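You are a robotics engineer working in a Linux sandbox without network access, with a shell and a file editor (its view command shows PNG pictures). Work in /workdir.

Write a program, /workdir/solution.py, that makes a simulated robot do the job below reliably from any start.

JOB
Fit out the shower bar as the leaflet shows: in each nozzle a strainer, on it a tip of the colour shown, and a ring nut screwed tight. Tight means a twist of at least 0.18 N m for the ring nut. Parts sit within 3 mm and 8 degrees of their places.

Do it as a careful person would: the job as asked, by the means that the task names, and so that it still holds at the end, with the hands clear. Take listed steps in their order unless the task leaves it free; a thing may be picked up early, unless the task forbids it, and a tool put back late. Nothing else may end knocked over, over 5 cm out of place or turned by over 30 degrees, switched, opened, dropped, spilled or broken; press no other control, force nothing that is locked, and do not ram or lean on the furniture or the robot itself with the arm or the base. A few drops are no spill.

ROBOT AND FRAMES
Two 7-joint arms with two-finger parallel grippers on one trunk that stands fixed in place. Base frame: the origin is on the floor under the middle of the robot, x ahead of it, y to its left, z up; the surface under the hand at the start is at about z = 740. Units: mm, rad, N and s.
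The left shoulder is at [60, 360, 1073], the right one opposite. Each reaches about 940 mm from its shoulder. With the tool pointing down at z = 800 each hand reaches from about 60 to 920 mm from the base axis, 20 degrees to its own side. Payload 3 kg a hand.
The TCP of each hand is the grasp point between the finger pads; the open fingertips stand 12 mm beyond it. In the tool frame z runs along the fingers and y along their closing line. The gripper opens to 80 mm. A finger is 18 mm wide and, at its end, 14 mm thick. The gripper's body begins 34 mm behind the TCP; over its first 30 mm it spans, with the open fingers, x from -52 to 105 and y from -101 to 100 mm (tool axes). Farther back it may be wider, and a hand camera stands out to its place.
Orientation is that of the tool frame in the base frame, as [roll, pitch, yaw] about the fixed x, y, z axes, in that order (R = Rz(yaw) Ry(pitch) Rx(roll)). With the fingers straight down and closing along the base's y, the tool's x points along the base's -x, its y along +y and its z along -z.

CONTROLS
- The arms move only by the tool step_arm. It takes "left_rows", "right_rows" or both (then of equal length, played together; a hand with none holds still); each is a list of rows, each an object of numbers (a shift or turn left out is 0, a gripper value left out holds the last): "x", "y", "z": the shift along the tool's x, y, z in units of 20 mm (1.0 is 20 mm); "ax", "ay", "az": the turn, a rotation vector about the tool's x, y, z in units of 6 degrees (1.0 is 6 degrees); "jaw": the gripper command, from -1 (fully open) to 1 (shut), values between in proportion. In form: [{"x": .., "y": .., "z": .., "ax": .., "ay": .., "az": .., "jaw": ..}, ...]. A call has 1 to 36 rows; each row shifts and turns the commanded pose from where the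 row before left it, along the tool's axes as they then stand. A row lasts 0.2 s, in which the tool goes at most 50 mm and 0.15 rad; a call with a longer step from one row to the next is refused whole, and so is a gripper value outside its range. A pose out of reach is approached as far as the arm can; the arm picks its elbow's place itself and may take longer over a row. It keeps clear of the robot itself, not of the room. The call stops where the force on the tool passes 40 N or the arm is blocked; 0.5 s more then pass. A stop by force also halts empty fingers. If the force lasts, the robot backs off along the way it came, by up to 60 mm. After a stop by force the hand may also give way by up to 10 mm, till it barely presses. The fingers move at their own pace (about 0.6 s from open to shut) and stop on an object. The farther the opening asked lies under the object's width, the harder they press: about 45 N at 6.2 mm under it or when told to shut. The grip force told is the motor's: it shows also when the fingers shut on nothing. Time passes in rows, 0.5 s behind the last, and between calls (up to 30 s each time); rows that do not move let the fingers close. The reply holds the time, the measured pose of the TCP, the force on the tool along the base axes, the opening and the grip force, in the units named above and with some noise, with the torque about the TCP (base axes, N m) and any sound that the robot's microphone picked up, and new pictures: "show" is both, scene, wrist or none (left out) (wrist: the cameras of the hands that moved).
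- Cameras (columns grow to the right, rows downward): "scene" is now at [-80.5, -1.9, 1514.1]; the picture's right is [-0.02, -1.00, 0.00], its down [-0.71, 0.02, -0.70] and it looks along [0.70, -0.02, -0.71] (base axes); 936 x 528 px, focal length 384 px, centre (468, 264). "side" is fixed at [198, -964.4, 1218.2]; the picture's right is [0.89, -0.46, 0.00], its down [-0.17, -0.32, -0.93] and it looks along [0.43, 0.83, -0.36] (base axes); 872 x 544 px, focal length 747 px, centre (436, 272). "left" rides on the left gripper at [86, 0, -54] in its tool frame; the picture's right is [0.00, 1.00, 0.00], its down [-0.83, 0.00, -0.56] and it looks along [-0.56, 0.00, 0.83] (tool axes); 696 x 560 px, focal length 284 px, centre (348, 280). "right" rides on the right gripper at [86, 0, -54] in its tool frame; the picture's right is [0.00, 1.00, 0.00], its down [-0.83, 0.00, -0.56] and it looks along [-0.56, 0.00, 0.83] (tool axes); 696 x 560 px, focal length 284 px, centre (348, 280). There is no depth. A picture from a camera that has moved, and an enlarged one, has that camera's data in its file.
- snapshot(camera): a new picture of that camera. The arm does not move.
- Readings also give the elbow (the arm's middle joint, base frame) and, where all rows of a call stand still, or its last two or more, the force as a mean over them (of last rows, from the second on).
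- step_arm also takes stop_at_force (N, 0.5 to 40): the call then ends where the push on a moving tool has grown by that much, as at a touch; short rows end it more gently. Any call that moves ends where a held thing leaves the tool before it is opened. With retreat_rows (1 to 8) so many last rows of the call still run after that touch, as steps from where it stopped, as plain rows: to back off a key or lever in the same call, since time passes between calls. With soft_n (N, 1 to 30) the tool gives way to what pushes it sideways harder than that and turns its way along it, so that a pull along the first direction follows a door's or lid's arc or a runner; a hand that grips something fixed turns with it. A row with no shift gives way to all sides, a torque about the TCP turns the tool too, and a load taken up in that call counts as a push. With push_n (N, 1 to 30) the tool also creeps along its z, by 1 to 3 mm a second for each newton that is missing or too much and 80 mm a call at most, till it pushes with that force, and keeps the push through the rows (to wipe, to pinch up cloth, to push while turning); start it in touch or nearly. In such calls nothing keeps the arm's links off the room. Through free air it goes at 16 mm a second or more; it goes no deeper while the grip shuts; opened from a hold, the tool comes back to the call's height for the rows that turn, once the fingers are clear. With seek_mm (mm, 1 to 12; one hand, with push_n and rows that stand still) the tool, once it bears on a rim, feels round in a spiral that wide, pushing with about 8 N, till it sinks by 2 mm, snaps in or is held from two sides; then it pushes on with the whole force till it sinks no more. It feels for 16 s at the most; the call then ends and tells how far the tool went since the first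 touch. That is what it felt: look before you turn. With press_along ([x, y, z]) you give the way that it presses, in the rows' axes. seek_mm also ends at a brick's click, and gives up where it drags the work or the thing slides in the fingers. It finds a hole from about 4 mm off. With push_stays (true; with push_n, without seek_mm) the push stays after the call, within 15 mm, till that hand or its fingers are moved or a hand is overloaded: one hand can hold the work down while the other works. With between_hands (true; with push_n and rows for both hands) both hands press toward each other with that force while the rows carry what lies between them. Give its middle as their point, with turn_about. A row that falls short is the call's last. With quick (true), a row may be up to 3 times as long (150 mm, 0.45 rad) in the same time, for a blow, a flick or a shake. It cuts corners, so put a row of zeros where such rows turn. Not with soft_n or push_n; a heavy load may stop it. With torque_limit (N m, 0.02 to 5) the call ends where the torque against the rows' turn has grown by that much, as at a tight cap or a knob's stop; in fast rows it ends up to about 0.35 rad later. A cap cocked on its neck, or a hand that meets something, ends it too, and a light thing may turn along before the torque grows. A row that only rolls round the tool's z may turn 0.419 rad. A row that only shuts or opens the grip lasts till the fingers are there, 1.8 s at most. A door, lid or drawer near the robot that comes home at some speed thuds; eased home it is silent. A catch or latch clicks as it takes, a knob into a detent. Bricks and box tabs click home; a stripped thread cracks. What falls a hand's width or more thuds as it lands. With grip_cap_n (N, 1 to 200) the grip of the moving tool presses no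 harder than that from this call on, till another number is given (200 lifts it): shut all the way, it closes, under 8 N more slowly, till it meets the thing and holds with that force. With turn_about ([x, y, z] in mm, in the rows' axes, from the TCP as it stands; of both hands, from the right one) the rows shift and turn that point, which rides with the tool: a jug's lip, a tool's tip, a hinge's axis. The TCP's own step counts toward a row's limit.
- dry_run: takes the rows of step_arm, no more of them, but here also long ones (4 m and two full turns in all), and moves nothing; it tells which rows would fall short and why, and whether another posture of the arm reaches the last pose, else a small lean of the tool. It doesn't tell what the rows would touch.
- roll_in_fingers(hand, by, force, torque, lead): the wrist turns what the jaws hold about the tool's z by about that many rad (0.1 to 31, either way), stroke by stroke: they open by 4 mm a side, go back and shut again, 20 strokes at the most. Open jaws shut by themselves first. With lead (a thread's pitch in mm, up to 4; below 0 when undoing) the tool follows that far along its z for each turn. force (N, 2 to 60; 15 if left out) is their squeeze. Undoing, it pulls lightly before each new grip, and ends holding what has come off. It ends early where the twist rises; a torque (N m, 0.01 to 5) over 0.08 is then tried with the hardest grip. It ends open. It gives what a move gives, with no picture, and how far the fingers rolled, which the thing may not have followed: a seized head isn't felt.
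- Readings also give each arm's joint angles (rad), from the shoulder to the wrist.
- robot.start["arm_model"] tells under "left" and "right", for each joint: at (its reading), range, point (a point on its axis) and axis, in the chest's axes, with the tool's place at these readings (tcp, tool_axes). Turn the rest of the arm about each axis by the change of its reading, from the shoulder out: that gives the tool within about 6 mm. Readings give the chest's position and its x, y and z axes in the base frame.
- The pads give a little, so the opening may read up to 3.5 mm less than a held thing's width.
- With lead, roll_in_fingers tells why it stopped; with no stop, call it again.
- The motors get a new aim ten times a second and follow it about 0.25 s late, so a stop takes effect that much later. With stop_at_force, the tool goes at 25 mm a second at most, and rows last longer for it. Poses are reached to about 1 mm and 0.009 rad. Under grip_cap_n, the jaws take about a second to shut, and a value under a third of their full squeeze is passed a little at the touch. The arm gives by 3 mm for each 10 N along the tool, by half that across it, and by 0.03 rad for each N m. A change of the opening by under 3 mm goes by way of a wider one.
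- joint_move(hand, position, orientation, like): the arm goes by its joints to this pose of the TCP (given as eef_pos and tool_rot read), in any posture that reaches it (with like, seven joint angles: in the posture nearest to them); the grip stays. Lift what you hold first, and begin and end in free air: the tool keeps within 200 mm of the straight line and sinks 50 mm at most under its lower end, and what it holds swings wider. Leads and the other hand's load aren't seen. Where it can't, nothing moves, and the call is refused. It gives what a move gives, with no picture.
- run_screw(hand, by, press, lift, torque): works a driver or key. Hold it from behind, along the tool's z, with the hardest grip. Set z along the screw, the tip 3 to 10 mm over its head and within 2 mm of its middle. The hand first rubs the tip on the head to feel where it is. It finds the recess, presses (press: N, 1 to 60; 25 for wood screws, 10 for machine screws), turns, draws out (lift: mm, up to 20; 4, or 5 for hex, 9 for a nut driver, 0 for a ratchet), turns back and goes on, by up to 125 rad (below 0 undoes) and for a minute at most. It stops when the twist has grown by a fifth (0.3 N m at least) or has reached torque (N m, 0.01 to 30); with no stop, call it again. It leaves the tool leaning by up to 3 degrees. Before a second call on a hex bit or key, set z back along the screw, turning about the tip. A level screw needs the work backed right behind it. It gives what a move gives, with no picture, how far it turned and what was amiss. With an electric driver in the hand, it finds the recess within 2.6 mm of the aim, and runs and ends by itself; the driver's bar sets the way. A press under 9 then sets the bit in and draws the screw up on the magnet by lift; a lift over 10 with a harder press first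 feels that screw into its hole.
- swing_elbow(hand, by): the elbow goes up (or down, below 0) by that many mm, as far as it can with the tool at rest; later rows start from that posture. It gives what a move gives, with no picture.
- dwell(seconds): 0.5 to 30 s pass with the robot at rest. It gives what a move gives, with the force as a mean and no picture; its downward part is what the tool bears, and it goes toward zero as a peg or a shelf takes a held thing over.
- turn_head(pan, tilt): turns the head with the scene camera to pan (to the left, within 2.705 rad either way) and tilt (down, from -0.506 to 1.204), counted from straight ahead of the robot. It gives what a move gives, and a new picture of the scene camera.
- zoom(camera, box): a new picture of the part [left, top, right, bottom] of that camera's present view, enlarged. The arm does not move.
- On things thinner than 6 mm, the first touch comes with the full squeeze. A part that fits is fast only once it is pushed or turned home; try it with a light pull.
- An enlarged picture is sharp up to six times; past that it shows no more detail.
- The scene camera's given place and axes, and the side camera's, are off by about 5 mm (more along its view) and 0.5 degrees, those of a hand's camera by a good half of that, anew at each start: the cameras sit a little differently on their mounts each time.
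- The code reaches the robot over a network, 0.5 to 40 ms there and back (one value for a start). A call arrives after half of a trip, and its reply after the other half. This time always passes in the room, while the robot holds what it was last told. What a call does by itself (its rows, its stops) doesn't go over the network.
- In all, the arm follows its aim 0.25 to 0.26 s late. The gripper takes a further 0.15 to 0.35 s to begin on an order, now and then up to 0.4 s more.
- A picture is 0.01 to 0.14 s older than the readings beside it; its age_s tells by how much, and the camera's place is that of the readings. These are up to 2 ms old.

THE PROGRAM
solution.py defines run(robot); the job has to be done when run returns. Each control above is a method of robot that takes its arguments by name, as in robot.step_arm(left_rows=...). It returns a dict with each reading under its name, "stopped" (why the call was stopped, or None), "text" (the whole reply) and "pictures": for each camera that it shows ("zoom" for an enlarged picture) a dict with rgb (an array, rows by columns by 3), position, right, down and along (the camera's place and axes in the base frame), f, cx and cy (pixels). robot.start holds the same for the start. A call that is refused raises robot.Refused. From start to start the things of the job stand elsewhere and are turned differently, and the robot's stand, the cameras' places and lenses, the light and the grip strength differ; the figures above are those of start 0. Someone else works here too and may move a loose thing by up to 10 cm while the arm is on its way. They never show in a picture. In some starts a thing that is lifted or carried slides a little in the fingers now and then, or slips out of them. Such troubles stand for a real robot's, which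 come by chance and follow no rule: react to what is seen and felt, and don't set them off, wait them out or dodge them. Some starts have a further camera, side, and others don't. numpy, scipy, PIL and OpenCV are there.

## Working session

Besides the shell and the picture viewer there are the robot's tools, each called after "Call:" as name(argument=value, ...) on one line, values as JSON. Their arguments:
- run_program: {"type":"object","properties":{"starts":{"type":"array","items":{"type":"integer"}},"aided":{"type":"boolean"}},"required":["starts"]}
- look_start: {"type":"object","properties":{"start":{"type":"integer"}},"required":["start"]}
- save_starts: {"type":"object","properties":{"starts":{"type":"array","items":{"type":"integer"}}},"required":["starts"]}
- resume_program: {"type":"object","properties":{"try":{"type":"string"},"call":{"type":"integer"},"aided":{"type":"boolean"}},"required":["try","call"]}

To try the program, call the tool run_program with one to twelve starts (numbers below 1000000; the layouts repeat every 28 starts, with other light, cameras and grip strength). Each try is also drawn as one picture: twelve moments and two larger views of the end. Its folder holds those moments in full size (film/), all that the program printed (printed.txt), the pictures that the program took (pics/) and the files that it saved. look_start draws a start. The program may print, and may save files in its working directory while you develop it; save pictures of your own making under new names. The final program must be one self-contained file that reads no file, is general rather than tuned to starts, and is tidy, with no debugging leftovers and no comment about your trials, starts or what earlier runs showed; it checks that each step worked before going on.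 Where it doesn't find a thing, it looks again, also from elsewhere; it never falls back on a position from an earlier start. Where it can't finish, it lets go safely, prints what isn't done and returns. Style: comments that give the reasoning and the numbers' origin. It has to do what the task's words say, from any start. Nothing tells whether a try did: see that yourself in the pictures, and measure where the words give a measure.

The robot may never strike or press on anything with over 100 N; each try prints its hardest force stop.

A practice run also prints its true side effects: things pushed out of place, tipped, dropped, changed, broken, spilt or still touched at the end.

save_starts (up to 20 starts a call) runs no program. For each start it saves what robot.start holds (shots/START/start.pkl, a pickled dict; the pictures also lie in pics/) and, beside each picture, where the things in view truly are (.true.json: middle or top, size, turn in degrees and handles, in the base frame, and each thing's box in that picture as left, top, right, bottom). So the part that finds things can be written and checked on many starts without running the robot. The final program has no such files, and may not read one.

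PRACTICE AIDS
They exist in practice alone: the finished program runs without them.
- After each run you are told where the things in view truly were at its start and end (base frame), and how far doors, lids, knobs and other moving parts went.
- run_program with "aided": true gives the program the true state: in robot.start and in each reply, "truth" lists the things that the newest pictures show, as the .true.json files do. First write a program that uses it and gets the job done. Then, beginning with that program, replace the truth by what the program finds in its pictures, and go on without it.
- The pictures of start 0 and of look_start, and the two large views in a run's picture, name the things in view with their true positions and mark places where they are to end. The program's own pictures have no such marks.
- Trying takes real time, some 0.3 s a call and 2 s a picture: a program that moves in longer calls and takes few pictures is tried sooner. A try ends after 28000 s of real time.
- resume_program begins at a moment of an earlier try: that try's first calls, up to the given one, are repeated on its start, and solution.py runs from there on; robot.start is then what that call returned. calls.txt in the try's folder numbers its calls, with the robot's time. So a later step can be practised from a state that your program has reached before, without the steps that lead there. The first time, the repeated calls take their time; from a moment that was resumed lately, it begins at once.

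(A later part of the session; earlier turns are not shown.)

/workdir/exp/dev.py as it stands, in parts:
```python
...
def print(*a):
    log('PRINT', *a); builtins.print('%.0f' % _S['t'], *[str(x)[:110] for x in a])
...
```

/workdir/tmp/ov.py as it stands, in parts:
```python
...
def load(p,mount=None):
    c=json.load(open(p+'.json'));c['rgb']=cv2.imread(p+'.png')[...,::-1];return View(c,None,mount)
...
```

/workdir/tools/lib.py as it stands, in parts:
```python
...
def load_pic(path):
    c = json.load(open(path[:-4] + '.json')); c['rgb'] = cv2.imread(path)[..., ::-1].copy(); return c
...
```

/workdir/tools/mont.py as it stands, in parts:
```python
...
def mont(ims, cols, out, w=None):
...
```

```bash
cd /workdir && grep -h "stop_at_force': 3.5" runs/013_start*/log.txt | cut -c1-210
```

```text
 120.7   play 20 {'stop_at_force': 3.5} [ 770.8 -209.2  823.5] y15 l-1 err [-0.9 -0.7 -0.4] w 21.1 F [0.3 0.3 0.1] M [-0.01  0.   -0.02] 
 143.5   play 20 {'stop_at_force': 3.5} [ 769.4 -139.7  829.6] y15 l-1 err [-1.  -0.3  6. ] w 21.1 F [ 1.2  0.8 -0.9] M [ 0.02 -0.05  0.  ] stopped in row 15 (right hand): the force on the tool changed by as mu
 151.6   play 21 {'stop_at_force': 3.5} [ 769.8 -139.1  822.5] y15 l-2 err [-0.6 -0.8  0. ] w 21.1 F [-0.4 -1.2 -0.1] M [-0.04 -0.04  0.02] 
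 182.5   play 19 {'stop_at_force': 3.5} [771.1  71.2 823.1] y-16 l-0 err [ 3.3 -3.4  0.6] w 21.2 F [-0.1  0.2 -0.9] M [-0.01 -0.02 -0.01] 
 207.1   play 20 {'stop_at_force': 3.5} [770.3  -0.4 829.3] y-30 l6 err [ 2.8 -3.7  5.1] w 20.9 F [0.9 0.3 0.8] M [ 0.02 -0.03 -0.02] stopped in row 18 (left hand): the force on the tool changed by as much as w
 212.8   play 20 {'stop_at_force': 3.5} [771.8   0.9 839. ] y-30 l2 err [-0.9 -0.6 14.1] w 20.9 F [-0.1  0.4  0.5] M [-0.01 -0.01 -0.03] stopped in row 9 (left hand): the force on the tool changed by as much as
 221.4   play 20 {'stop_at_force': 3.5} [771.1  -0.4 825. ] y-30 l2 err [0.4 0.7 0. ] w 20.9 F [ 0.1 -0.1  0.7] M [ 0.02  0.   -0.02] 
 247.9   play 20 {'stop_at_force': 3.5} [770.8 -69.5 822.1] y-30 l12 err [ 0.6  0.2 -0.7] w 20.9 F [-0.1 -0.1  0.3] M [-0.01 -0.02 -0.03] 
 272.7   play 8 {'stop_at_force': 3.5} [770.2  70.7 839.1] y-16 l-1 err [ 1.  -0.4 -1.1] w 15.2 F [-0.6  0.1 -1.1] M [-0.01  0.01  0.01] 
 300.6   play 8 {'stop_at_force': 3.5} [ 769.8 -209.   837.8] y15 l0 err [-0.8  0.1  1.8] w 15.0 F [ 0.3 -0.1 -0.4] M [ 0.02 -0.01  0.  ] 
 324.2   play 9 {'stop_at_force': 3.5} [ 771.  -138.   837.3] y15 l-1 err [ 0.3 -0.3  1. ] w 15.3 F [-0.1 -0.2 -1. ] M [0.01 0.04 0.  ] 
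 356.5   play 7 {'stop_at_force': 3.5} [771.1   0.9 838.4] y-30 l7 err [ 1.2  0.1 -1.1] w 15.1 F [0.4 0.8 0.6] M [ 0.    0.   -0.03] 
 384.7   play 8 {'stop_at_force': 3.5} [770.2 -67.8 840.9] y30 l-0 err [-0.6 -0.5  2.2] w 14.8 F [ 1.4 -1.   1.7] M [-0.02  0.02 -0.01] 
 415.6   play 38 {'stop_at_force': 3.5} [ 770.4 -209.   826. ] y15 l-0 err [-0.4 -0.8  0.8] w 35.2 F [1.  1.  0.1] M [0.03 0.02 0.02] 
 546.1   play 38 {'stop_at_force': 3.5} [ 770.1 -139.3  825.1] y15 l-0 err [-1.   0.6 -0.1] w 35.1 F [ 0.1  0.5 -0.1] M [ 0.03 -0.01 -0.01] stopped in row 2 (right hand): the force on the tool changed by as muc
1176.5   play 38 {'stop_at_force': 3.5} [771.  -68.5 824.7] y30 l1 err [ 0.2  0.8 -0.4] w 35.7 F [0.1 0.7 0.1] M [ 0.01 -0.01  0.03] 
1480.4   play 39 {'stop_at_force': 3.5} [770.2  70.7 823.8] y-15 l-1 err [-0.7 -0.2 -1.9] w 36.2 F [-1.7 -1.9 -0.9] M [-0.03  0.    0.02] stopped in row 3 (left hand): the force on the tool changed by as much a
1717.5   play 39 {'stop_at_force': 3.5} [770.2   0.8 824.2] y-30 l7 err [ 0.8  0.6 -0.5] w 36.0 F [-1.1  0.7  0.6] M [0.01 0.01 0.02] stopped in row 3 (left hand): the force on the tool changed by as much as wa
  87.0   play 19 {'stop_at_force': 3.5} [769.1  20.3 825. ] y-30 l-1 err [ 0.5 -0.4 -1.4] w 20.8 F [-0.1 -0.8 -1.4] M [-0.02 -0.01 -0.01] 
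 115.6   play 20 {'stop_at_force': 3.5} [ 769.3 -258.9  822.6] y15 l-1 err [-0.5 -0.9 -1.4] w 21.1 F [ 0.1  0.1 -0.7] M [-0.05 -0.02  0.04] 
 142.3   play 20 {'stop_at_force': 3.5} [ 770.1 -189.2  824.3] y15 l-1 err [-0.2 -1.4 -2.1] w 21.2 F [-0.5 -0.9  0.2] M [ 0.02  0.02 -0.01] 
 166.0   play 20 {'stop_at_force': 3.5} [ 770.5 -119.1  823.6] y15 l-1 err [-0.7 -1.  -3.1] w 21.0 F [0.4 0.3 0.8] M [-0.05  0.01  0.01] 
 194.0   play 20 {'stop_at_force': 3.5} [770.1 -49.1 824. ] y-30 l6 err [-1.  -0.6 -0.1] w 21.0 F [-0.3  0.3 -0.1] M [ 0.02 -0.05 -0.01] 
 219.3   play 8 {'stop_at_force': 3.5} [ 768.8 -258.5  836.7] y15 l-0 err [-1.7 -0.8 -3.6] w 15.2 F [ 0.3 -0.5  0.9] M [-0.04  0.03 -0.02] 
 243.6   play 8 {'stop_at_force': 3.5} [769.5  21.5 839.6] y30 l7 err [-2.4 -1.3 -0.9] w 15.1 F [ 0.2 -0.7 -0.7] M [ 0.   -0.01  0.02] stopped in row 7 (right hand): the force on the tool changed by as much as 
 270.6   play 7 {'stop_at_force': 3.5} [ 771.3 -189.8  840.5] y15 l-0 err [ 1.6 -0.3  1.9] w 15.0 F [-0.9 -0.9 -1.2] M [ 0.01  0.   -0.02] stopped in row 7 (right hand): the force on the tool changed by as much
 292.6   play 7 {'stop_at_force': 3.5} [769.2 -49.  837.2] y30 l0 err [-0.2 -0.1 -1.2] w 15.2 F [ 0.2 -0.4 -0.1] M [0.02 0.   0.02] 
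 314.5   play 8 {'stop_at_force': 3.5} [ 769.8 -118.6  837.8] y15 l-0 err [-0.5  0.5 -1.4] w 14.9 F [ 0.4 -0.1  0. ] M [-0.01  0.01 -0.02] 
 344.4   play 38 {'stop_at_force': 3.5} [ 769.7 -259.3  825.2] y15 l-0 err [ 0.2  0.2 -3.4] w 35.6 F [ 0.9 -0.2  0. ] M [ 0.   -0.01 -0.02] stopped in row 2 (right hand): the force on the tool changed by as muc
 603.2   play 38 {'stop_at_force': 3.5} [ 770.4 -188.4  828.9] y0 l1 err [-0.6 -0.3  2.8] w 36.0 F [-0.3 -0.6 -0.4] M [-0.01  0.01  0.01] stopped in row 2 (right hand): the force on the tool changed by as much 
 615.8   play 39 {'stop_at_force': 3.5} [ 770.2 -188.6  828.6] y-0 l0 err [0.6 0.4 2.7] w 36.0 F [-0.2  0.5  0.1] M [-0.01  0.02  0.01] stopped in row 3 (right hand): the force on the tool changed by as much as
 626.7   play 38 {'stop_at_force': 3.5} [ 772.1 -188.7  830.1] y-0 l0 err [0.5 0.1 3.6] w 36.0 F [ 0.1 -0.4  0.4] M [ 0.01 -0.02  0.04] stopped in row 36 (right hand): the force on the tool changed by as much a
 638.5   play 39 {'stop_at_force': 3.5} [ 770.4 -189.8  828.1] y0 l1 err [ 0.5 -0.7  2.3] w 36.0 F [-0.5  0.3 -0.2] M [-0.01  0.    0.  ] stopped in row 3 (right hand): the force on the tool changed by as much 
 651.2   play 39 {'stop_at_force': 3.5} [ 770.4 -189.1  825.9] y0 l1 err [-0.2 -0.7  0.3] w 36.1 F [-0.2  0.2 -0.8] M [ 0.03  0.   -0.01] stopped in row 3 (right hand): the force on the tool changed by as much 
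 918.2   play 38 {'stop_at_force': 3.5} [769.3 -48.8 826.3] y30 l1 err [-0.8 -0.8 -0.2] w 35.3 F [-0.7 -0.4 -0.2] M [ 0.02  0.   -0.02] 
1074.5   play 38 {'stop_at_force': 3.5} [ 770.  -119.1  826.8] y15 l0 err [0.3 0.8 0.5] w 35.0 F [-0.7  0.1  0.4] M [ 0.    0.01 -0.04] stopped in row 2 (right hand): the force on the tool changed by as much as
1278.6   play 39 {'stop_at_force': 3.5} [769.7  20.8 824.8] y30 l7 err [-1.9  0.1 -0.3] w 36.2 F [-3.9 -0.4  0.4] M [ 0.04  0.05 -0.02] stopped in row 3 (right hand): the force on the tool changed by as much as
```

```bash
cd /workdir && ls runs/013_start0 | grep -v '^f[0-9]'; grep -h "torque_limit': 0.36" runs/013_start*/log.txt | cut -c1-170 | head -50; grep -h "torque_limit': 0.14" runs/013_start*/log.txt | cut -c1-170 | head -30
```

```text
calls.txt
film
film.png
fits.pkl
log.txt
pics
printed.txt
solution.py
 479.7   play 30 {'torque_limit': 0.36} [ 770.3 -209.   820.7] y24 l0 err [ 0.2 -0.  -0. ] w 35.8 F [ 0.3 -0.2 -0.5] M [ 0.12  0.02 -0.14] stopped in row 6 (right hand): 
 500.6   play 30 {'torque_limit': 0.36} [ 769.9 -209.2  825.4] y194 l-0 err [-0.2 -0.2  0.6] w 35.8 F [-1.3 -0.4 -0.1] M [-0.11 -0.16 -0.05] stopped in row 3 (right hand)
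 513.8   play 30 {'torque_limit': 0.36} [ 770.2 -209.3  824.2] y194 l-0 err [ 0.1 -0.3 -0.6] w 36.0 F [ 0.6 -0.1 -0.2] M [ 0.02  0.07 -0.29] stopped in row 3 (right hand)
 616.3   play 30 {'torque_limit': 0.36} [ 770.8 -138.7  820.7] y39 l-0 err [-0.7 -0.7 -0.1] w 35.7 F [ 0.3 -0.4 -0.3] M [ 0.   -0.03 -0.07] stopped in row 6 (right hand):
 634.3   play 30 {'torque_limit': 0.36} [ 770.7 -139.1  825.1] y193 l-0 err [ 0.2 -0.1  0.4] w 35.1 F [ 0.  -0.4  0.9] M [0.02 0.01 0.  ] stopped in row 3 (right hand): t
 648.6   play 30 {'torque_limit': 0.36} [ 769.9 -139.2  824.4] y192 l-0 err [-0.6 -0.2 -0.3] w 35.2 F [-0.3 -0.5  0.1] M [-0.02  0.03  0.  ] stopped in row 3 (right hand)
 662.0   play 30 {'torque_limit': 0.36} [ 770.7 -139.1  824.5] y193 l0 err [ 0.2 -0.1 -0.2] w 35.0 F [ 0.6 -0.6 -0.8] M [ 0.03 -0.01 -0.02] stopped in row 3 (right hand):
 675.3   play 30 {'torque_limit': 0.36} [ 770.2 -139.2  825.4] y193 l0 err [-0.3 -0.2  0.7] w 35.1 F [0.8 0.3 0.1] M [-0.01  0.    0.01] stopped in row 3 (right hand): th
 688.4   play 30 {'torque_limit': 0.36} [ 770.5 -139.2  825. ] y192 l0 err [ 0.  -0.2  0.3] w 34.9 F [-0.2 -0.2  0.1] M [ 0.01  0.01 -0.03] stopped in row 3 (right hand):
 704.5   play 30 {'torque_limit': 0.36} [ 770.3 -139.3  825.5] y192 l0 err [-0.2 -0.3 -1.2] w 35.2 F [ 0.9 -0.3  0.5] M [ 0.01  0.   -0.05] stopped in row 3 (right hand):
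 721.0   play 30 {'torque_limit': 0.36} [ 770.7 -139.   824.3] y193 l0 err [ 0.2 -0.  -0.4] w 35.1 F [-2.   0.2  0.2] M [ 0.03 -0.04 -0.07] stopped in row 3 (right hand):
 734.3   play 30 {'torque_limit': 0.36} [ 770.1 -139.4  825.1] y194 l-0 err [-0.4 -0.4  0.4] w 34.9 F [ 0.5 -0.2  0.8] M [ 0.04 -0.03  0.02] stopped in row 3 (right hand)
 748.8   play 30 {'torque_limit': 0.36} [ 770.3 -139.3  824.8] y194 l-0 err [-0.2  0.7  0.1] w 35.0 F [-0.9  1.4  0.1] M [ 0.02  0.   -0.07] stopped in row 3 (right hand)
 763.1   play 30 {'torque_limit': 0.36} [ 770.5 -139.1  824.5] y193 l-0 err [ 0.  -0.1 -0.2] w 35.2 F [0.1 0.2 0. ] M [ 0.03  0.   -0.01] stopped in row 3 (right hand): t
 778.8   play 30 {'torque_limit': 0.36} [ 770.9 -139.2  824.5] y195 l-0 err [ 0.4 -0.2 -0.2] w 35.1 F [ 0.2 -0.3  0.3] M [-0.01 -0.02 -0.01] stopped in row 4 (right hand)
 793.8   play 30 {'torque_limit': 0.36} [ 770.1 -139.2  824.6] y195 l0 err [-0.4 -0.2 -0.2] w 34.9 F [-0.5  0.4  0.8] M [ 0.01  0.03 -0.07] stopped in row 7 (right hand):
 808.1   play 30 {'torque_limit': 0.36} [ 770.6 -139.   825.4] y192 l-0 err [ 0.1 -0.   0.7] w 35.2 F [ 0.9 -1.2  0.6] M [ 0.   -0.01  0.03] stopped in row 3 (right hand)
 825.9   play 30 {'torque_limit': 0.36} [ 770.1 -139.   824.7] y195 l-0 err [-0.4 -0.  -0. ] w 34.9 F [ 1.1 -0.3  1.1] M [ 0.   -0.03  0.04] stopped in row 3 (right hand)
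 839.5   play 30 {'torque_limit': 0.36} [ 771.1 -139.   825.7] y192 l0 err [ 0.6 -0.   1. ] w 35.3 F [ 0.4  1.2 -0.1] M [0.01 0.   0.02] stopped in row 3 (right hand): th
 854.3   play 30 {'torque_limit': 0.36} [ 770.5 -139.3  825.1] y192 l-0 err [ 0.  -0.3  0.4] w 35.1 F [0.3 0.9 0.8] M [ 0.   -0.02 -0.02] stopped in row 3 (right hand): t
 868.3   play 30 {'torque_limit': 0.36} [ 770.9 -139.2  824.7] y192 l-0 err [ 0.4 -0.2 -0. ] w 35.3 F [0.3 0.1 0.2] M [ 0.    0.01 -0.02] stopped in row 3 (right hand): t
 883.9   play 30 {'torque_limit': 0.36} [ 770.9 -138.9  824.6] y192 l-0 err [-0.6  0.1 -0.1] w 35.2 F [ 0.  -0.2  0.5] M [ 0.01 -0.01  0.05] stopped in row 3 (right hand)
 898.0   play 30 {'torque_limit': 0.36} [ 770.4 -139.2  824.9] y193 l0 err [-0.1  0.8  0.2] w 35.1 F [0.1 0.2 0.3] M [-0.02 -0.03 -0.02] stopped in row 3 (right hand): th
 912.6   play 30 {'torque_limit': 0.36} [ 770.3 -139.2  825.5] y193 l0 err [-0.2 -0.2  0.8] w 35.0 F [ 0.1 -0.1  0.7] M [-0.02  0.01 -0.06] stopped in row 2 (right hand):
 928.9   play 30 {'torque_limit': 0.36} [ 770.6 -139.1  824.7] y194 l0 err [ 0.1 -0.1 -0. ] w 35.0 F [1.4 0.  0.5] M [-0.02 -0.01  0.  ] stopped in row 2 (right hand): th
 942.8   play 30 {'torque_limit': 0.36} [ 770.1 -139.4  824.4] y193 l-0 err [-0.4 -0.4 -0.3] w 34.7 F [ 1.2 -0.4  0.8] M [0.   0.02 0.  ] stopped in row 2 (right hand): t
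 963.5   play 30 {'torque_limit': 0.36} [ 770.4 -139.2  824.6] y196 l0 err [-0.1 -0.2 -0.2] w 34.9 F [1.2 0.4 0.2] M [-0.04  0.11 -0.13] stopped in row 7 (right hand): th
 978.2   play 30 {'torque_limit': 0.36} [ 770.8 -139.1  824.5] y193 l0 err [ 0.3 -0.1 -0.2] w 35.2 F [ 0.3 -1.  -0.7] M [0.   0.02 0.  ] stopped in row 3 (right hand): th
 992.1   play 30 {'torque_limit': 0.36} [ 771.  -139.   824.7] y194 l-0 err [ 0.5 -0.  -0. ] w 35.2 F [ 0.2 -0.1  0. ] M [ 0.02 -0.02 -0.04] stopped in row 3 (right hand)
1008.9   play 30 {'torque_limit': 0.36} [ 770.5 -139.2  824.9] y193 l-0 err [ 0.  -0.2  0.2] w 35.2 F [ 0.7  0.2 -0.6] M [-0.03  0.    0.06] stopped in row 2 (right hand)
1023.1   play 30 {'torque_limit': 0.36} [ 770.9 -139.   824.3] y193 l-0 err [ 0.4 -0.  -0.4] w 34.8 F [ 0.3  0.4 -0.5] M [0.02 0.   0.03] stopped in row 3 (right hand): t
1037.9   play 30 {'torque_limit': 0.36} [ 770.3 -139.1  824.7] y195 l-0 err [-0.2 -0.1 -0.1] w 35.1 F [0.3 0.3 0.6] M [ 0.02  0.   -0.03] stopped in row 7 (right hand): t
1058.2   play 30 {'torque_limit': 0.36} [ 770.3 -139.3  825.2] y183 l0 err [-0.2 -0.3  0.4] w 35.0 F [1.6 0.  0.6] M [ 0.08 -0.15  0.09] stopped in row 17 (right hand): t
1071.5   play 30 {'torque_limit': 0.36} [ 770.5 -139.1  824.6] y201 l-0 err [ 0.  -0.1 -0.2] w 35.7 F [-0.6  0.3 -0.5] M [-0.06  0.02 -0.08] stopped in row 3 (right hand)
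1086.5   play 30 {'torque_limit': 0.36} [ 770.5 -139.1  824.9] y200 l-0 err [ 0.  -0.1  0.1] w 35.8 F [-0.8  0.6 -0.1] M [-0.27 -0.1  -0.08] stopped in row 3 (right hand)
1100.4   play 30 {'torque_limit': 0.36} [ 770.6 -139.   824.7] y201 l-0 err [ 0.1 -0.  -0.1] w 35.6 F [-0.2  0.8  0.2] M [-0.12 -0.08 -0.06] stopped in row 3 (right hand)
1113.4   play 30 {'torque_limit': 0.36} [ 770.2 -139.1  825.5] y201 l-0 err [-0.3 -0.1  0.7] w 35.8 F [0.2 0.5 0.3] M [ 0.14 -0.07 -0.14] stopped in row 2 (right hand): t
1127.3   play 30 {'torque_limit': 0.36} [ 771.  -139.2  824.7] y201 l-0 err [-0.5 -0.2 -0.1] w 35.6 F [-1.   0.1  0.7] M [-0.22  0.04  0.04] stopped in row 3 (right hand)
1141.7   play 30 {'torque_limit': 0.36} [ 771.2 -139.1  824.4] y201 l-0 err [ 0.7 -0.1 -0.4] w 35.5 F [-0.2  1.1  0.4] M [ 0.08  0.04 -0.17] stopped in row 3 (right hand)
1241.8   play 30 {'torque_limit': 0.36} [770.6 -69.1 820.8] y36 l0 err [-0.2 -0.1  0.1] w 35.5 F [0.8 0.  0.3] M [ 0.09 -0.12  0.02] stopped in row 7 (right hand): the to
1262.3   play 30 {'torque_limit': 0.36} [770.7 -69.3 824.1] y206 l-0 err [-0.1 -0.3 -0.7] w 35.9 F [-1.   0.  -0.2] M [-0.05 -0.12 -0.15] stopped in row 3 (right hand): t
1276.2   play 30 {'torque_limit': 0.36} [770.7 -69.  825.4] y206 l-0 err [-0.1 -0.   0.6] w 36.0 F [-0.8  0.   0.9] M [ 0.03 -0.06  0.03] stopped in row 3 (right hand): t
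1291.9   play 30 {'torque_limit': 0.36} [770.7 -68.9 824.6] y204 l0 err [-0.1  0.1 -0.2] w 35.9 F [ 0.1 -1.  -0.1] M [-0.02 -0.01 -0.23] stopped in row 3 (right hand): th
1306.2   play 30 {'torque_limit': 0.36} [770.2 -69.2 825.2] y206 l0 err [-0.6 -0.2  0.4] w 35.9 F [ 0.2 -0.1  0. ] M [ 0.09  0.11 -0.29] stopped in row 3 (right hand): th
1321.7   play 30 {'torque_limit': 0.36} [770.8 -68.9 825.1] y206 l0 err [0.  0.1 0.3] w 35.9 F [ 0.6  0.  -0.3] M [-0.06 -0.08 -0.13] stopped in row 3 (right hand): the t
1336.0   play 30 {'torque_limit': 0.36} [770.3 -69.2 824.9] y206 l-0 err [ 0.5 -0.2  0.1] w 35.8 F [-1.   0.5 -0.1] M [-0.07 -0.1  -0.12] stopped in row 3 (right hand): t
1351.0   play 30 {'torque_limit': 0.36} [770.2 -69.5 824.2] y205 l-0 err [ 0.4  0.5 -0.6] w 36.1 F [-1.3 -0.4 -0.8] M [-0.22 -0.17 -0.12] stopped in row 3 (right hand): t
1365.6   play 30 {'torque_limit': 0.36} [770.3 -69.  824.9] y206 l-0 err [-0.5 -0.   0.1] w 36.0 F [-2.2 -0.5  0.7] M [ 0.03 -0.02 -0.05] stopped in row 3 (right hand): t
1380.2   play 30 {'torque_limit': 0.36} [771.2 -68.8 824.7] y205 l-0 err [ 0.4  0.2 -0.1] w 36.1 F [0.5 0.8 0.1] M [ 0.04 -0.06 -0.25] stopped in row 3 (right hand): the 
1395.3   play 30 {'torque_limit': 0.36} [771.1 -68.8 825. ] y204 l-0 err [0.3 0.2 0.2] w 35.9 F [-1.4 -0.5  0. ] M [-0.05 -0.11 -0.1 ] stopped in row 3 (right hand): the 
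 436.9   play 35 {'torque_limit': 0.14} [ 770.2 -209.6  824. ] y-83 l0 err [-0.9 -0.6  0.8] w 35.3 F [ 0.4 -2.5  0.4] M [ 0.   -0.04  0.04] 
 457.2   play 35 {'torque_limit': 0.14} [ 770.3 -209.   821.4] y-83 l-0 err [-1.8 -0.  -0.3] w 36.5 F [-2.6 -1.6 -0.3] M [ 0.02 -0.12 -0.05] 
 474.0   play 35 {'torque_limit': 0.14} [ 770.8 -208.7  821.2] y29 l0 err [0.7 0.3 0.5] w 36.3 F [-1.4 -0.3 -0.5] M [-0.16 -0.04  0.01] stopped in row 23 (right hand): th
 494.1   play 35 {'torque_limit': 0.14} [ 770.  -209.3  824.8] y196 l0 err [-0.1 -0.3  1.6] w 36.3 F [ 0.1 -0.1  0.5] M [ 0.08  0.04 -0.18] stopped in row 2 (right hand):
 509.6   play 35 {'torque_limit': 0.14} [ 769.9 -209.5  825.3] y194 l-0 err [-0.2 -0.5  2.1] w 36.1 F [0.7 0.2 0.7] M [-0.14  0.02 -0.03] stopped in row 2 (right hand): t
 568.1   play 35 {'torque_limit': 0.14} [ 770.3 -139.4  824.1] y-78 l0 err [-0.2 -1.4  1.9] w 36.0 F [ 0.4  0.2 -0.3] M [ 0.   -0.05 -0.01] 
 590.3   play 35 {'torque_limit': 0.14} [ 770.3 -138.8  821.5] y-78 l0 err [-0.2 -0.8  1.8] w 36.3 F [ 0.9  1.8 -3.7] M [ 0.03 -0.05 -0.07] 
 609.1   play 35 {'torque_limit': 0.14} [ 770.5 -139.2  821.5] y43 l0 err [ 0.  -2.2  4.8] w 35.8 F [ 0.4 -1.   0. ] M [ 0.03  0.01 -0.06] stopped in row 22 (right hand):
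 630.1   play 35 {'torque_limit': 0.14} [ 770.8 -139.1  825.1] y193 l-0 err [ 0.3 -0.1  1.9] w 35.4 F [ 0.8  0.6 -0.4] M [-0.12 -0.03  0.06] stopped in row 3 (right hand)
 644.1   play 35 {'torque_limit': 0.14} [ 770.5 -138.9  825.2] y193 l0 err [0.  0.1 2. ] w 35.4 F [ 0.  -0.5  0.2] M [-0.02  0.02  0.03] stopped in row 3 (right hand): th
 657.8   play 35 {'torque_limit': 0.14} [ 770.4 -139.2  824.4] y193 l0 err [-0.1 -0.2  1.2] w 35.0 F [-1.5 -0.4 -0.3] M [ 0.1  -0.03 -0.03] stopped in row 2 (right hand):
 671.2   play 35 {'torque_limit': 0.14} [ 771.2 -138.9  825.1] y193 l0 err [0.7 0.1 1.9] w 35.5 F [ 0.6 -0.3  1. ] M [-0.03 -0.04  0.04] stopped in row 3 (right hand): th
 684.4   play 35 {'torque_limit': 0.14} [ 770.5 -139.1  825. ] y193 l0 err [ 0.  -0.1  1.8] w 35.2 F [-1.7 -2.4  0.9] M [-0.03  0.03 -0.04] stopped in row 3 (right hand):
 699.0   play 35 {'torque_limit': 0.14} [ 770.1 -139.2  825.1] y193 l0 err [ 0.6 -0.2  1.9] w 35.6 F [-0.4 -0.3  0. ] M [ 0.02  0.   -0.07] stopped in row 3 (right hand):
 717.2   play 35 {'torque_limit': 0.14} [ 769.8 -139.3  824.3] y194 l0 err [-0.7  0.7  1.1] w 35.2 F [ 0.2  1.2 -1.7] M [-0.02 -0.01  0.  ] stopped in row 2 (right hand):
 730.2   play 35 {'torque_limit': 0.14} [ 770.  -139.5  825. ] y194 l-0 err [-0.5 -0.5  1.8] w 35.1 F [-0.6  0.1 -0.2] M [ 0.   -0.01 -0.05] stopped in row 2 (right hand)
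 744.1   play 35 {'torque_limit': 0.14} [ 769.4 -139.5  824.6] y194 l-0 err [-0.1 -0.5  1.4] w 35.4 F [ 0.1 -1.2  0.8] M [-0.03 -0.02 -0.02] stopped in row 2 (right hand)
 758.7   play 35 {'torque_limit': 0.14} [ 770.5 -139.1  824.8] y193 l-0 err [-1.   0.9  1.6] w 35.2 F [0.5 1.6 0.3] M [ 0.03 -0.06  0.03] stopped in row 3 (right hand): t
 773.7   play 35 {'torque_limit': 0.14} [ 771.  -139.1  824.2] y198 l-0 err [ 0.5 -0.1  1. ] w 35.2 F [0.3 1.3 1.1] M [-0.05 -0.03 -0.19] stopped in row 2 (right hand): t
 788.3   play 35 {'torque_limit': 0.14} [ 770.9 -138.7  824.6] y201 l-0 err [-0.6  0.3  1.4] w 35.4 F [-0.3 -0.1  0.4] M [-0.01  0.03 -0.08] stopped in row 2 (right hand)
 803.4   play 35 {'torque_limit': 0.14} [ 771.  -139.2  824.4] y193 l-0 err [ 0.5 -0.2  1.2] w 35.2 F [ 0.5 -1.   0.5] M [0.   0.01 0.01] stopped in row 3 (right hand): t
 817.2   play 35 {'torque_limit': 0.14} [ 769.9 -139.3  824.8] y197 l-0 err [-0.6 -0.3  1.6] w 35.3 F [-0.9 -1.   0.4] M [-0.05  0.04  0.06] stopped in row 3 (right hand)
 835.0   play 35 {'torque_limit': 0.14} [ 770.3 -139.1  825.2] y192 l-0 err [-0.2 -0.1  2. ] w 35.3 F [-1.2  0.9  0. ] M [-0.04 -0.01  0.  ] stopped in row 3 (right hand)
 850.1   play 35 {'torque_limit': 0.14} [ 771.3 -138.9  825.2] y193 l-0 err [0.8 0.1 2. ] w 35.4 F [ 0.6  0.3 -0.1] M [ 0.04 -0.01  0.02] stopped in row 3 (right hand): t
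 863.8   play 35 {'torque_limit': 0.14} [ 771.  -139.2  824.7] y193 l-0 err [ 0.5 -0.2  1.5] w 35.1 F [-0.4  0.8 -0.6] M [-0.05  0.04 -0.02] stopped in row 3 (right hand)
 877.5   play 35 {'torque_limit': 0.14} [ 771.2 -139.2  824.9] y193 l-0 err [ 0.7 -0.2  1.7] w 35.4 F [-1.1  1.1 -0.5] M [-0.09  0.    0.03] stopped in row 3 (right hand)
 893.1   play 35 {'torque_limit': 0.14} [ 770.6 -139.2  824.9] y193 l0 err [ 0.1 -0.2  1.7] w 35.5 F [0.4 0.9 1.1] M [-0.11 -0.05 -0.04] stopped in row 3 (right hand): th
 908.2   play 35 {'torque_limit': 0.14} [ 771.2 -138.9  824. ] y194 l0 err [ 0.7 -0.9  0.8] w 35.5 F [-0.1 -1.3  0.4] M [ 0.1   0.   -0.03] stopped in row 2 (right hand):
 924.9   play 35 {'torque_limit': 0.14} [ 770.6 -139.1  824.7] y194 l0 err [ 0.1 -0.1  1.5] w 35.3 F [-1.  -0.5  0.2] M [ 0.02  0.03 -0.03] stopped in row 2 (right hand):
 938.6   play 35 {'torque_limit': 0.14} [ 770.8 -139.1  824.6] y193 l-0 err [ 0.3 -0.1  1.4] w 35.2 F [1.  1.4 0.1] M [0.02 0.01 0.  ] stopped in row 3 (right hand): the 
```

```bash
cd /workdir && ls exp tmp tools; cat tools/ed.py; grep -n "roll_in" -r exp | head; grep -l roll_in runs/*/calls.txt
```

```text
exp:
dev.py
e1.py
e2.py
e3.py
e4.py
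e5.py
e6.py
x.py

tmp:
a.jpg
a.png
a.txt
b.jpg
b.txt
cal1.py
cal2.py
clamp.py
col.py
dims.py
lay.py
m.jpg
ov.py
plan1.png
plan1.py
plan2.py
plan3.py
plan4.py
prof.png
prof.py
t1.py
t2.py
t3.py
t4.py
t5.py
t6.py
t7.py
t8.py

tools:
ed.py
lib.py
mont.py
tri.py

def sub(f, a, b, n=1):
    s=open(f).read()
    assert s.count(a)>=1, (f,a)
    assert n!=1 or s.count(a)==1, (f,a,s.count(a))
    open(f,'w').write(s.replace(a,b))
def between(f, a, b, new):
    s=open(f).read(); i=s.index(a); j=s.index(b,i) if b else len(s)
    open(f,'w').write(s[:i]+new+s[j:])
exp/e1.py:59:        A.note(robot.roll_in_fingers(hand='right',by=20,force=20,torque=.3,lead=2));A.log('roll');truth(robot,N)
runs/006_start0/calls.txt
```

```bash
cd /workdir && ls shots; ls shots/3 shots/3/pics; ls pics | head -20; cat tools/lib.py | head -60; cat tools/mont.py
```

```text
0
1
10
11
12
13
2
3
4
5
6
7
8
9
shots/3:
pics
start.pkl

shots/3/pics:
000_left.json
000_left.png
000_left.true.json
000_right.json
000_right.png
000_right.true.json
000_scene.json
000_scene.png
000_scene.true.json
000_side.json
000_side.png
000_side.true.json
import glob, json, pickle, sys, os
os.chdir('/workdir')
for f in sorted(glob.glob('src/*.py')):
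    exec(compile(open(f).read(), f, 'exec'))
np.set_printoptions(precision=2, suppress=True, linewidth=170)
def load_pic(path):
    c = json.load(open(path[:-4] + '.json')); c['rgb'] = cv2.imread(path)[..., ::-1].copy(); return c
def cam_of(p):
    return Camera(np.array(p['position'], float), np.stack([p['right'], p['down'], p['along']], 1), float(p['f']), np.array([p['cx'], p['cy']], float))
def draw(view, parts, above=-1.0, img=None, col=(255, 0, 255), gain=1.0):
    img = np.clip(view.rgb[..., ::-1] * gain, 0, 255).astype(np.uint8).copy() if img is None else img
    for part in parts:
        m = find_marks(view, part, 0.3, 0, above)
        for uv in view.camera.project(m.points):
            cv2.circle(img, tuple(np.round((uv - .5) * 8).astype(int).tolist()), 9, col, -1, cv2.LINE_AA, 3)
    return img
sys.path.insert(0, 'tools')
from mont import mont
def view_of(d):
    v = View(cv2.imdecode(d['png'], 1), Camera(*d['cam']), d['wood'])
    v.hidden = np.unpackbits(d['hidden'])[:v.hidden.size].reshape(v.hidden.shape) > 0
    return v
def groups(starts, tag, run='009'):
    out = []
    for s in starts:
        last = None
        for d in pickle.load(open(f'runs/{run}_start{s}/data.pkl', 'rb'))['data']:
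            if d['tag'] == tag:
                if last != d['id'] or len(out[-1]) == 3: out.append([])
                out[-1].append(d); d['start'] = s
            last = d['id'] if d['tag'] == tag else None
    return out
import sys, cv2, numpy as np
def mont(ims, cols, out, w=None):
    ims=[cv2.imread(i) if isinstance(i,str) else i for i in ims]
    if w: ims=[cv2.resize(i,(w,int(i.shape[0]*w/i.shape[1])),interpolation=cv2.INTER_AREA if w<i.shape[1] else cv2.INTER_CUBIC) for i in ims]
    H=max(i.shape[0] for i in ims);W=max(i.shape[1] for i in ims)
    rows=(len(ims)+cols-1)//cols
    o=np.zeros((rows*H,cols*W,3),np.uint8)
    for k,i in enumerate(ims):
        o[k//cols*H:k//cols*H+i.shape[0],k%cols*W:k%cols*W+i.shape[1]]=i
    cv2.imwrite(out,o)
if __name__=='__main__':
    mont(sys.argv[4:],int(sys.argv[2]),sys.argv[1],int(sys.argv[3]) or None)
```

```bash
cd /workdir && cat > tmp/leaf.py <<'E'
exec(open('tools/lib.py').read())
ims=[]
for s in range(14):
    p=load_pic(f'shots/{s}/pics/000_scene.png'); t=json.load(open(f'shots/{s}/pics/000_scene.true.json'))
    t=t if isinstance(t,list) else t.get('things',t)
    L=[x for x in t if 'leaflet' in x['name']][0]
    if s==0: print(L)
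    b=[int(v) for v in L['box']]
    im=p['rgb'][max(b[1],0):b[3],b[0]:b[2],::-1]
    ims.append(cv2.resize(im,(480,300),interpolation=cv2.INTER_CUBIC))
mont(ims,4,'tmp/a.jpg')
E
python3 tmp/leaf.py
```

```text
Traceback (most recent call last):
  File "/workdir/tmp/leaf.py", line 6, in <module>
    L=[x for x in t if 'leaflet' in x['name']][0]
      ~~~~~~~~~~~~~~~~~~~~~~~~~~~~~~~~~~~~~~~~^^^
IndexError: list index out of range
```

View /workdir/tmp/a.jpg

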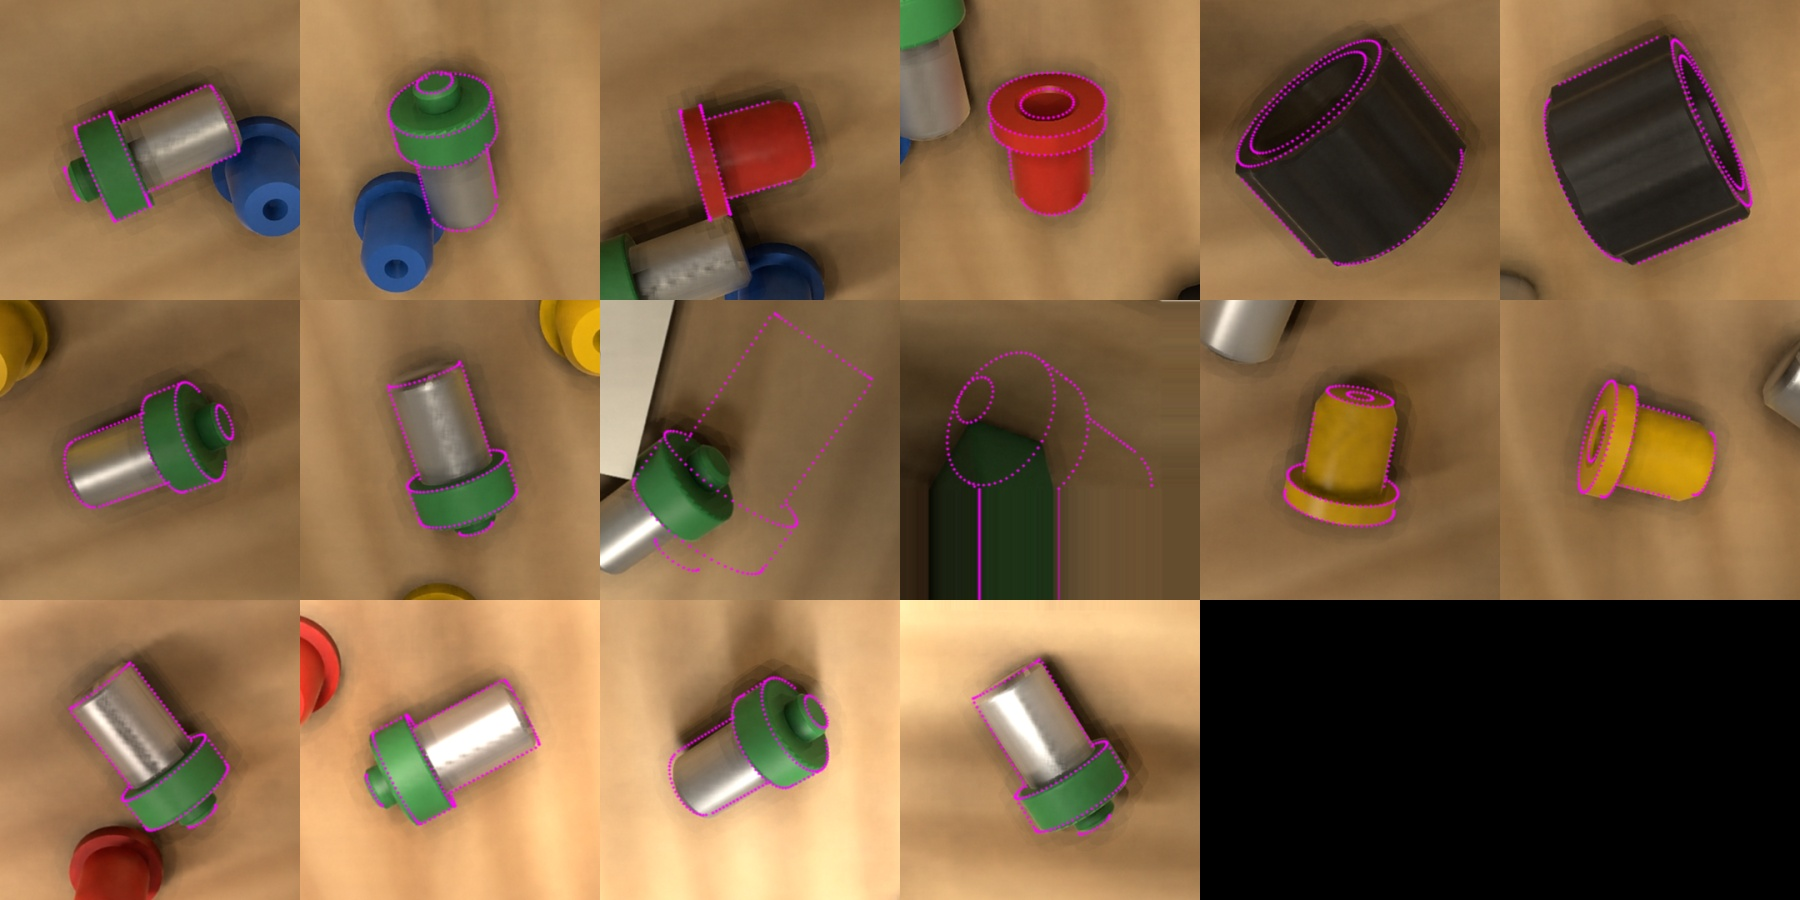

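```bash
cd /workdir && python3 - <<'E'
import json
t=json.load(open('shots/0/pics/000_scene.true.json'))
t=t if isinstance(t,list) else t
print(type(t), [x['name'] for x in t] if isinstance(t,list) else t.keys())
E
cat > tmp/leaf.py <<'E'
exec(open('tools/lib.py').read())
ims=[]
for s in range(14):
    p=load_pic(f'shots/{s}/pics/000_scene.png'); t=json.load(open(f'shots/{s}/pics/000_scene.true.json'))
    im=p['rgb'][40:200,330:640,::-1]
    ims.append(cv2.resize(im,(465,240),interpolation=cv2.INTER_CUBIC))
mont(ims,4,'tmp/a.jpg')
E
python3 tmp/leaf.py
```

```text
<class 'dict'> dict_keys(['time_s', 'things'])
```

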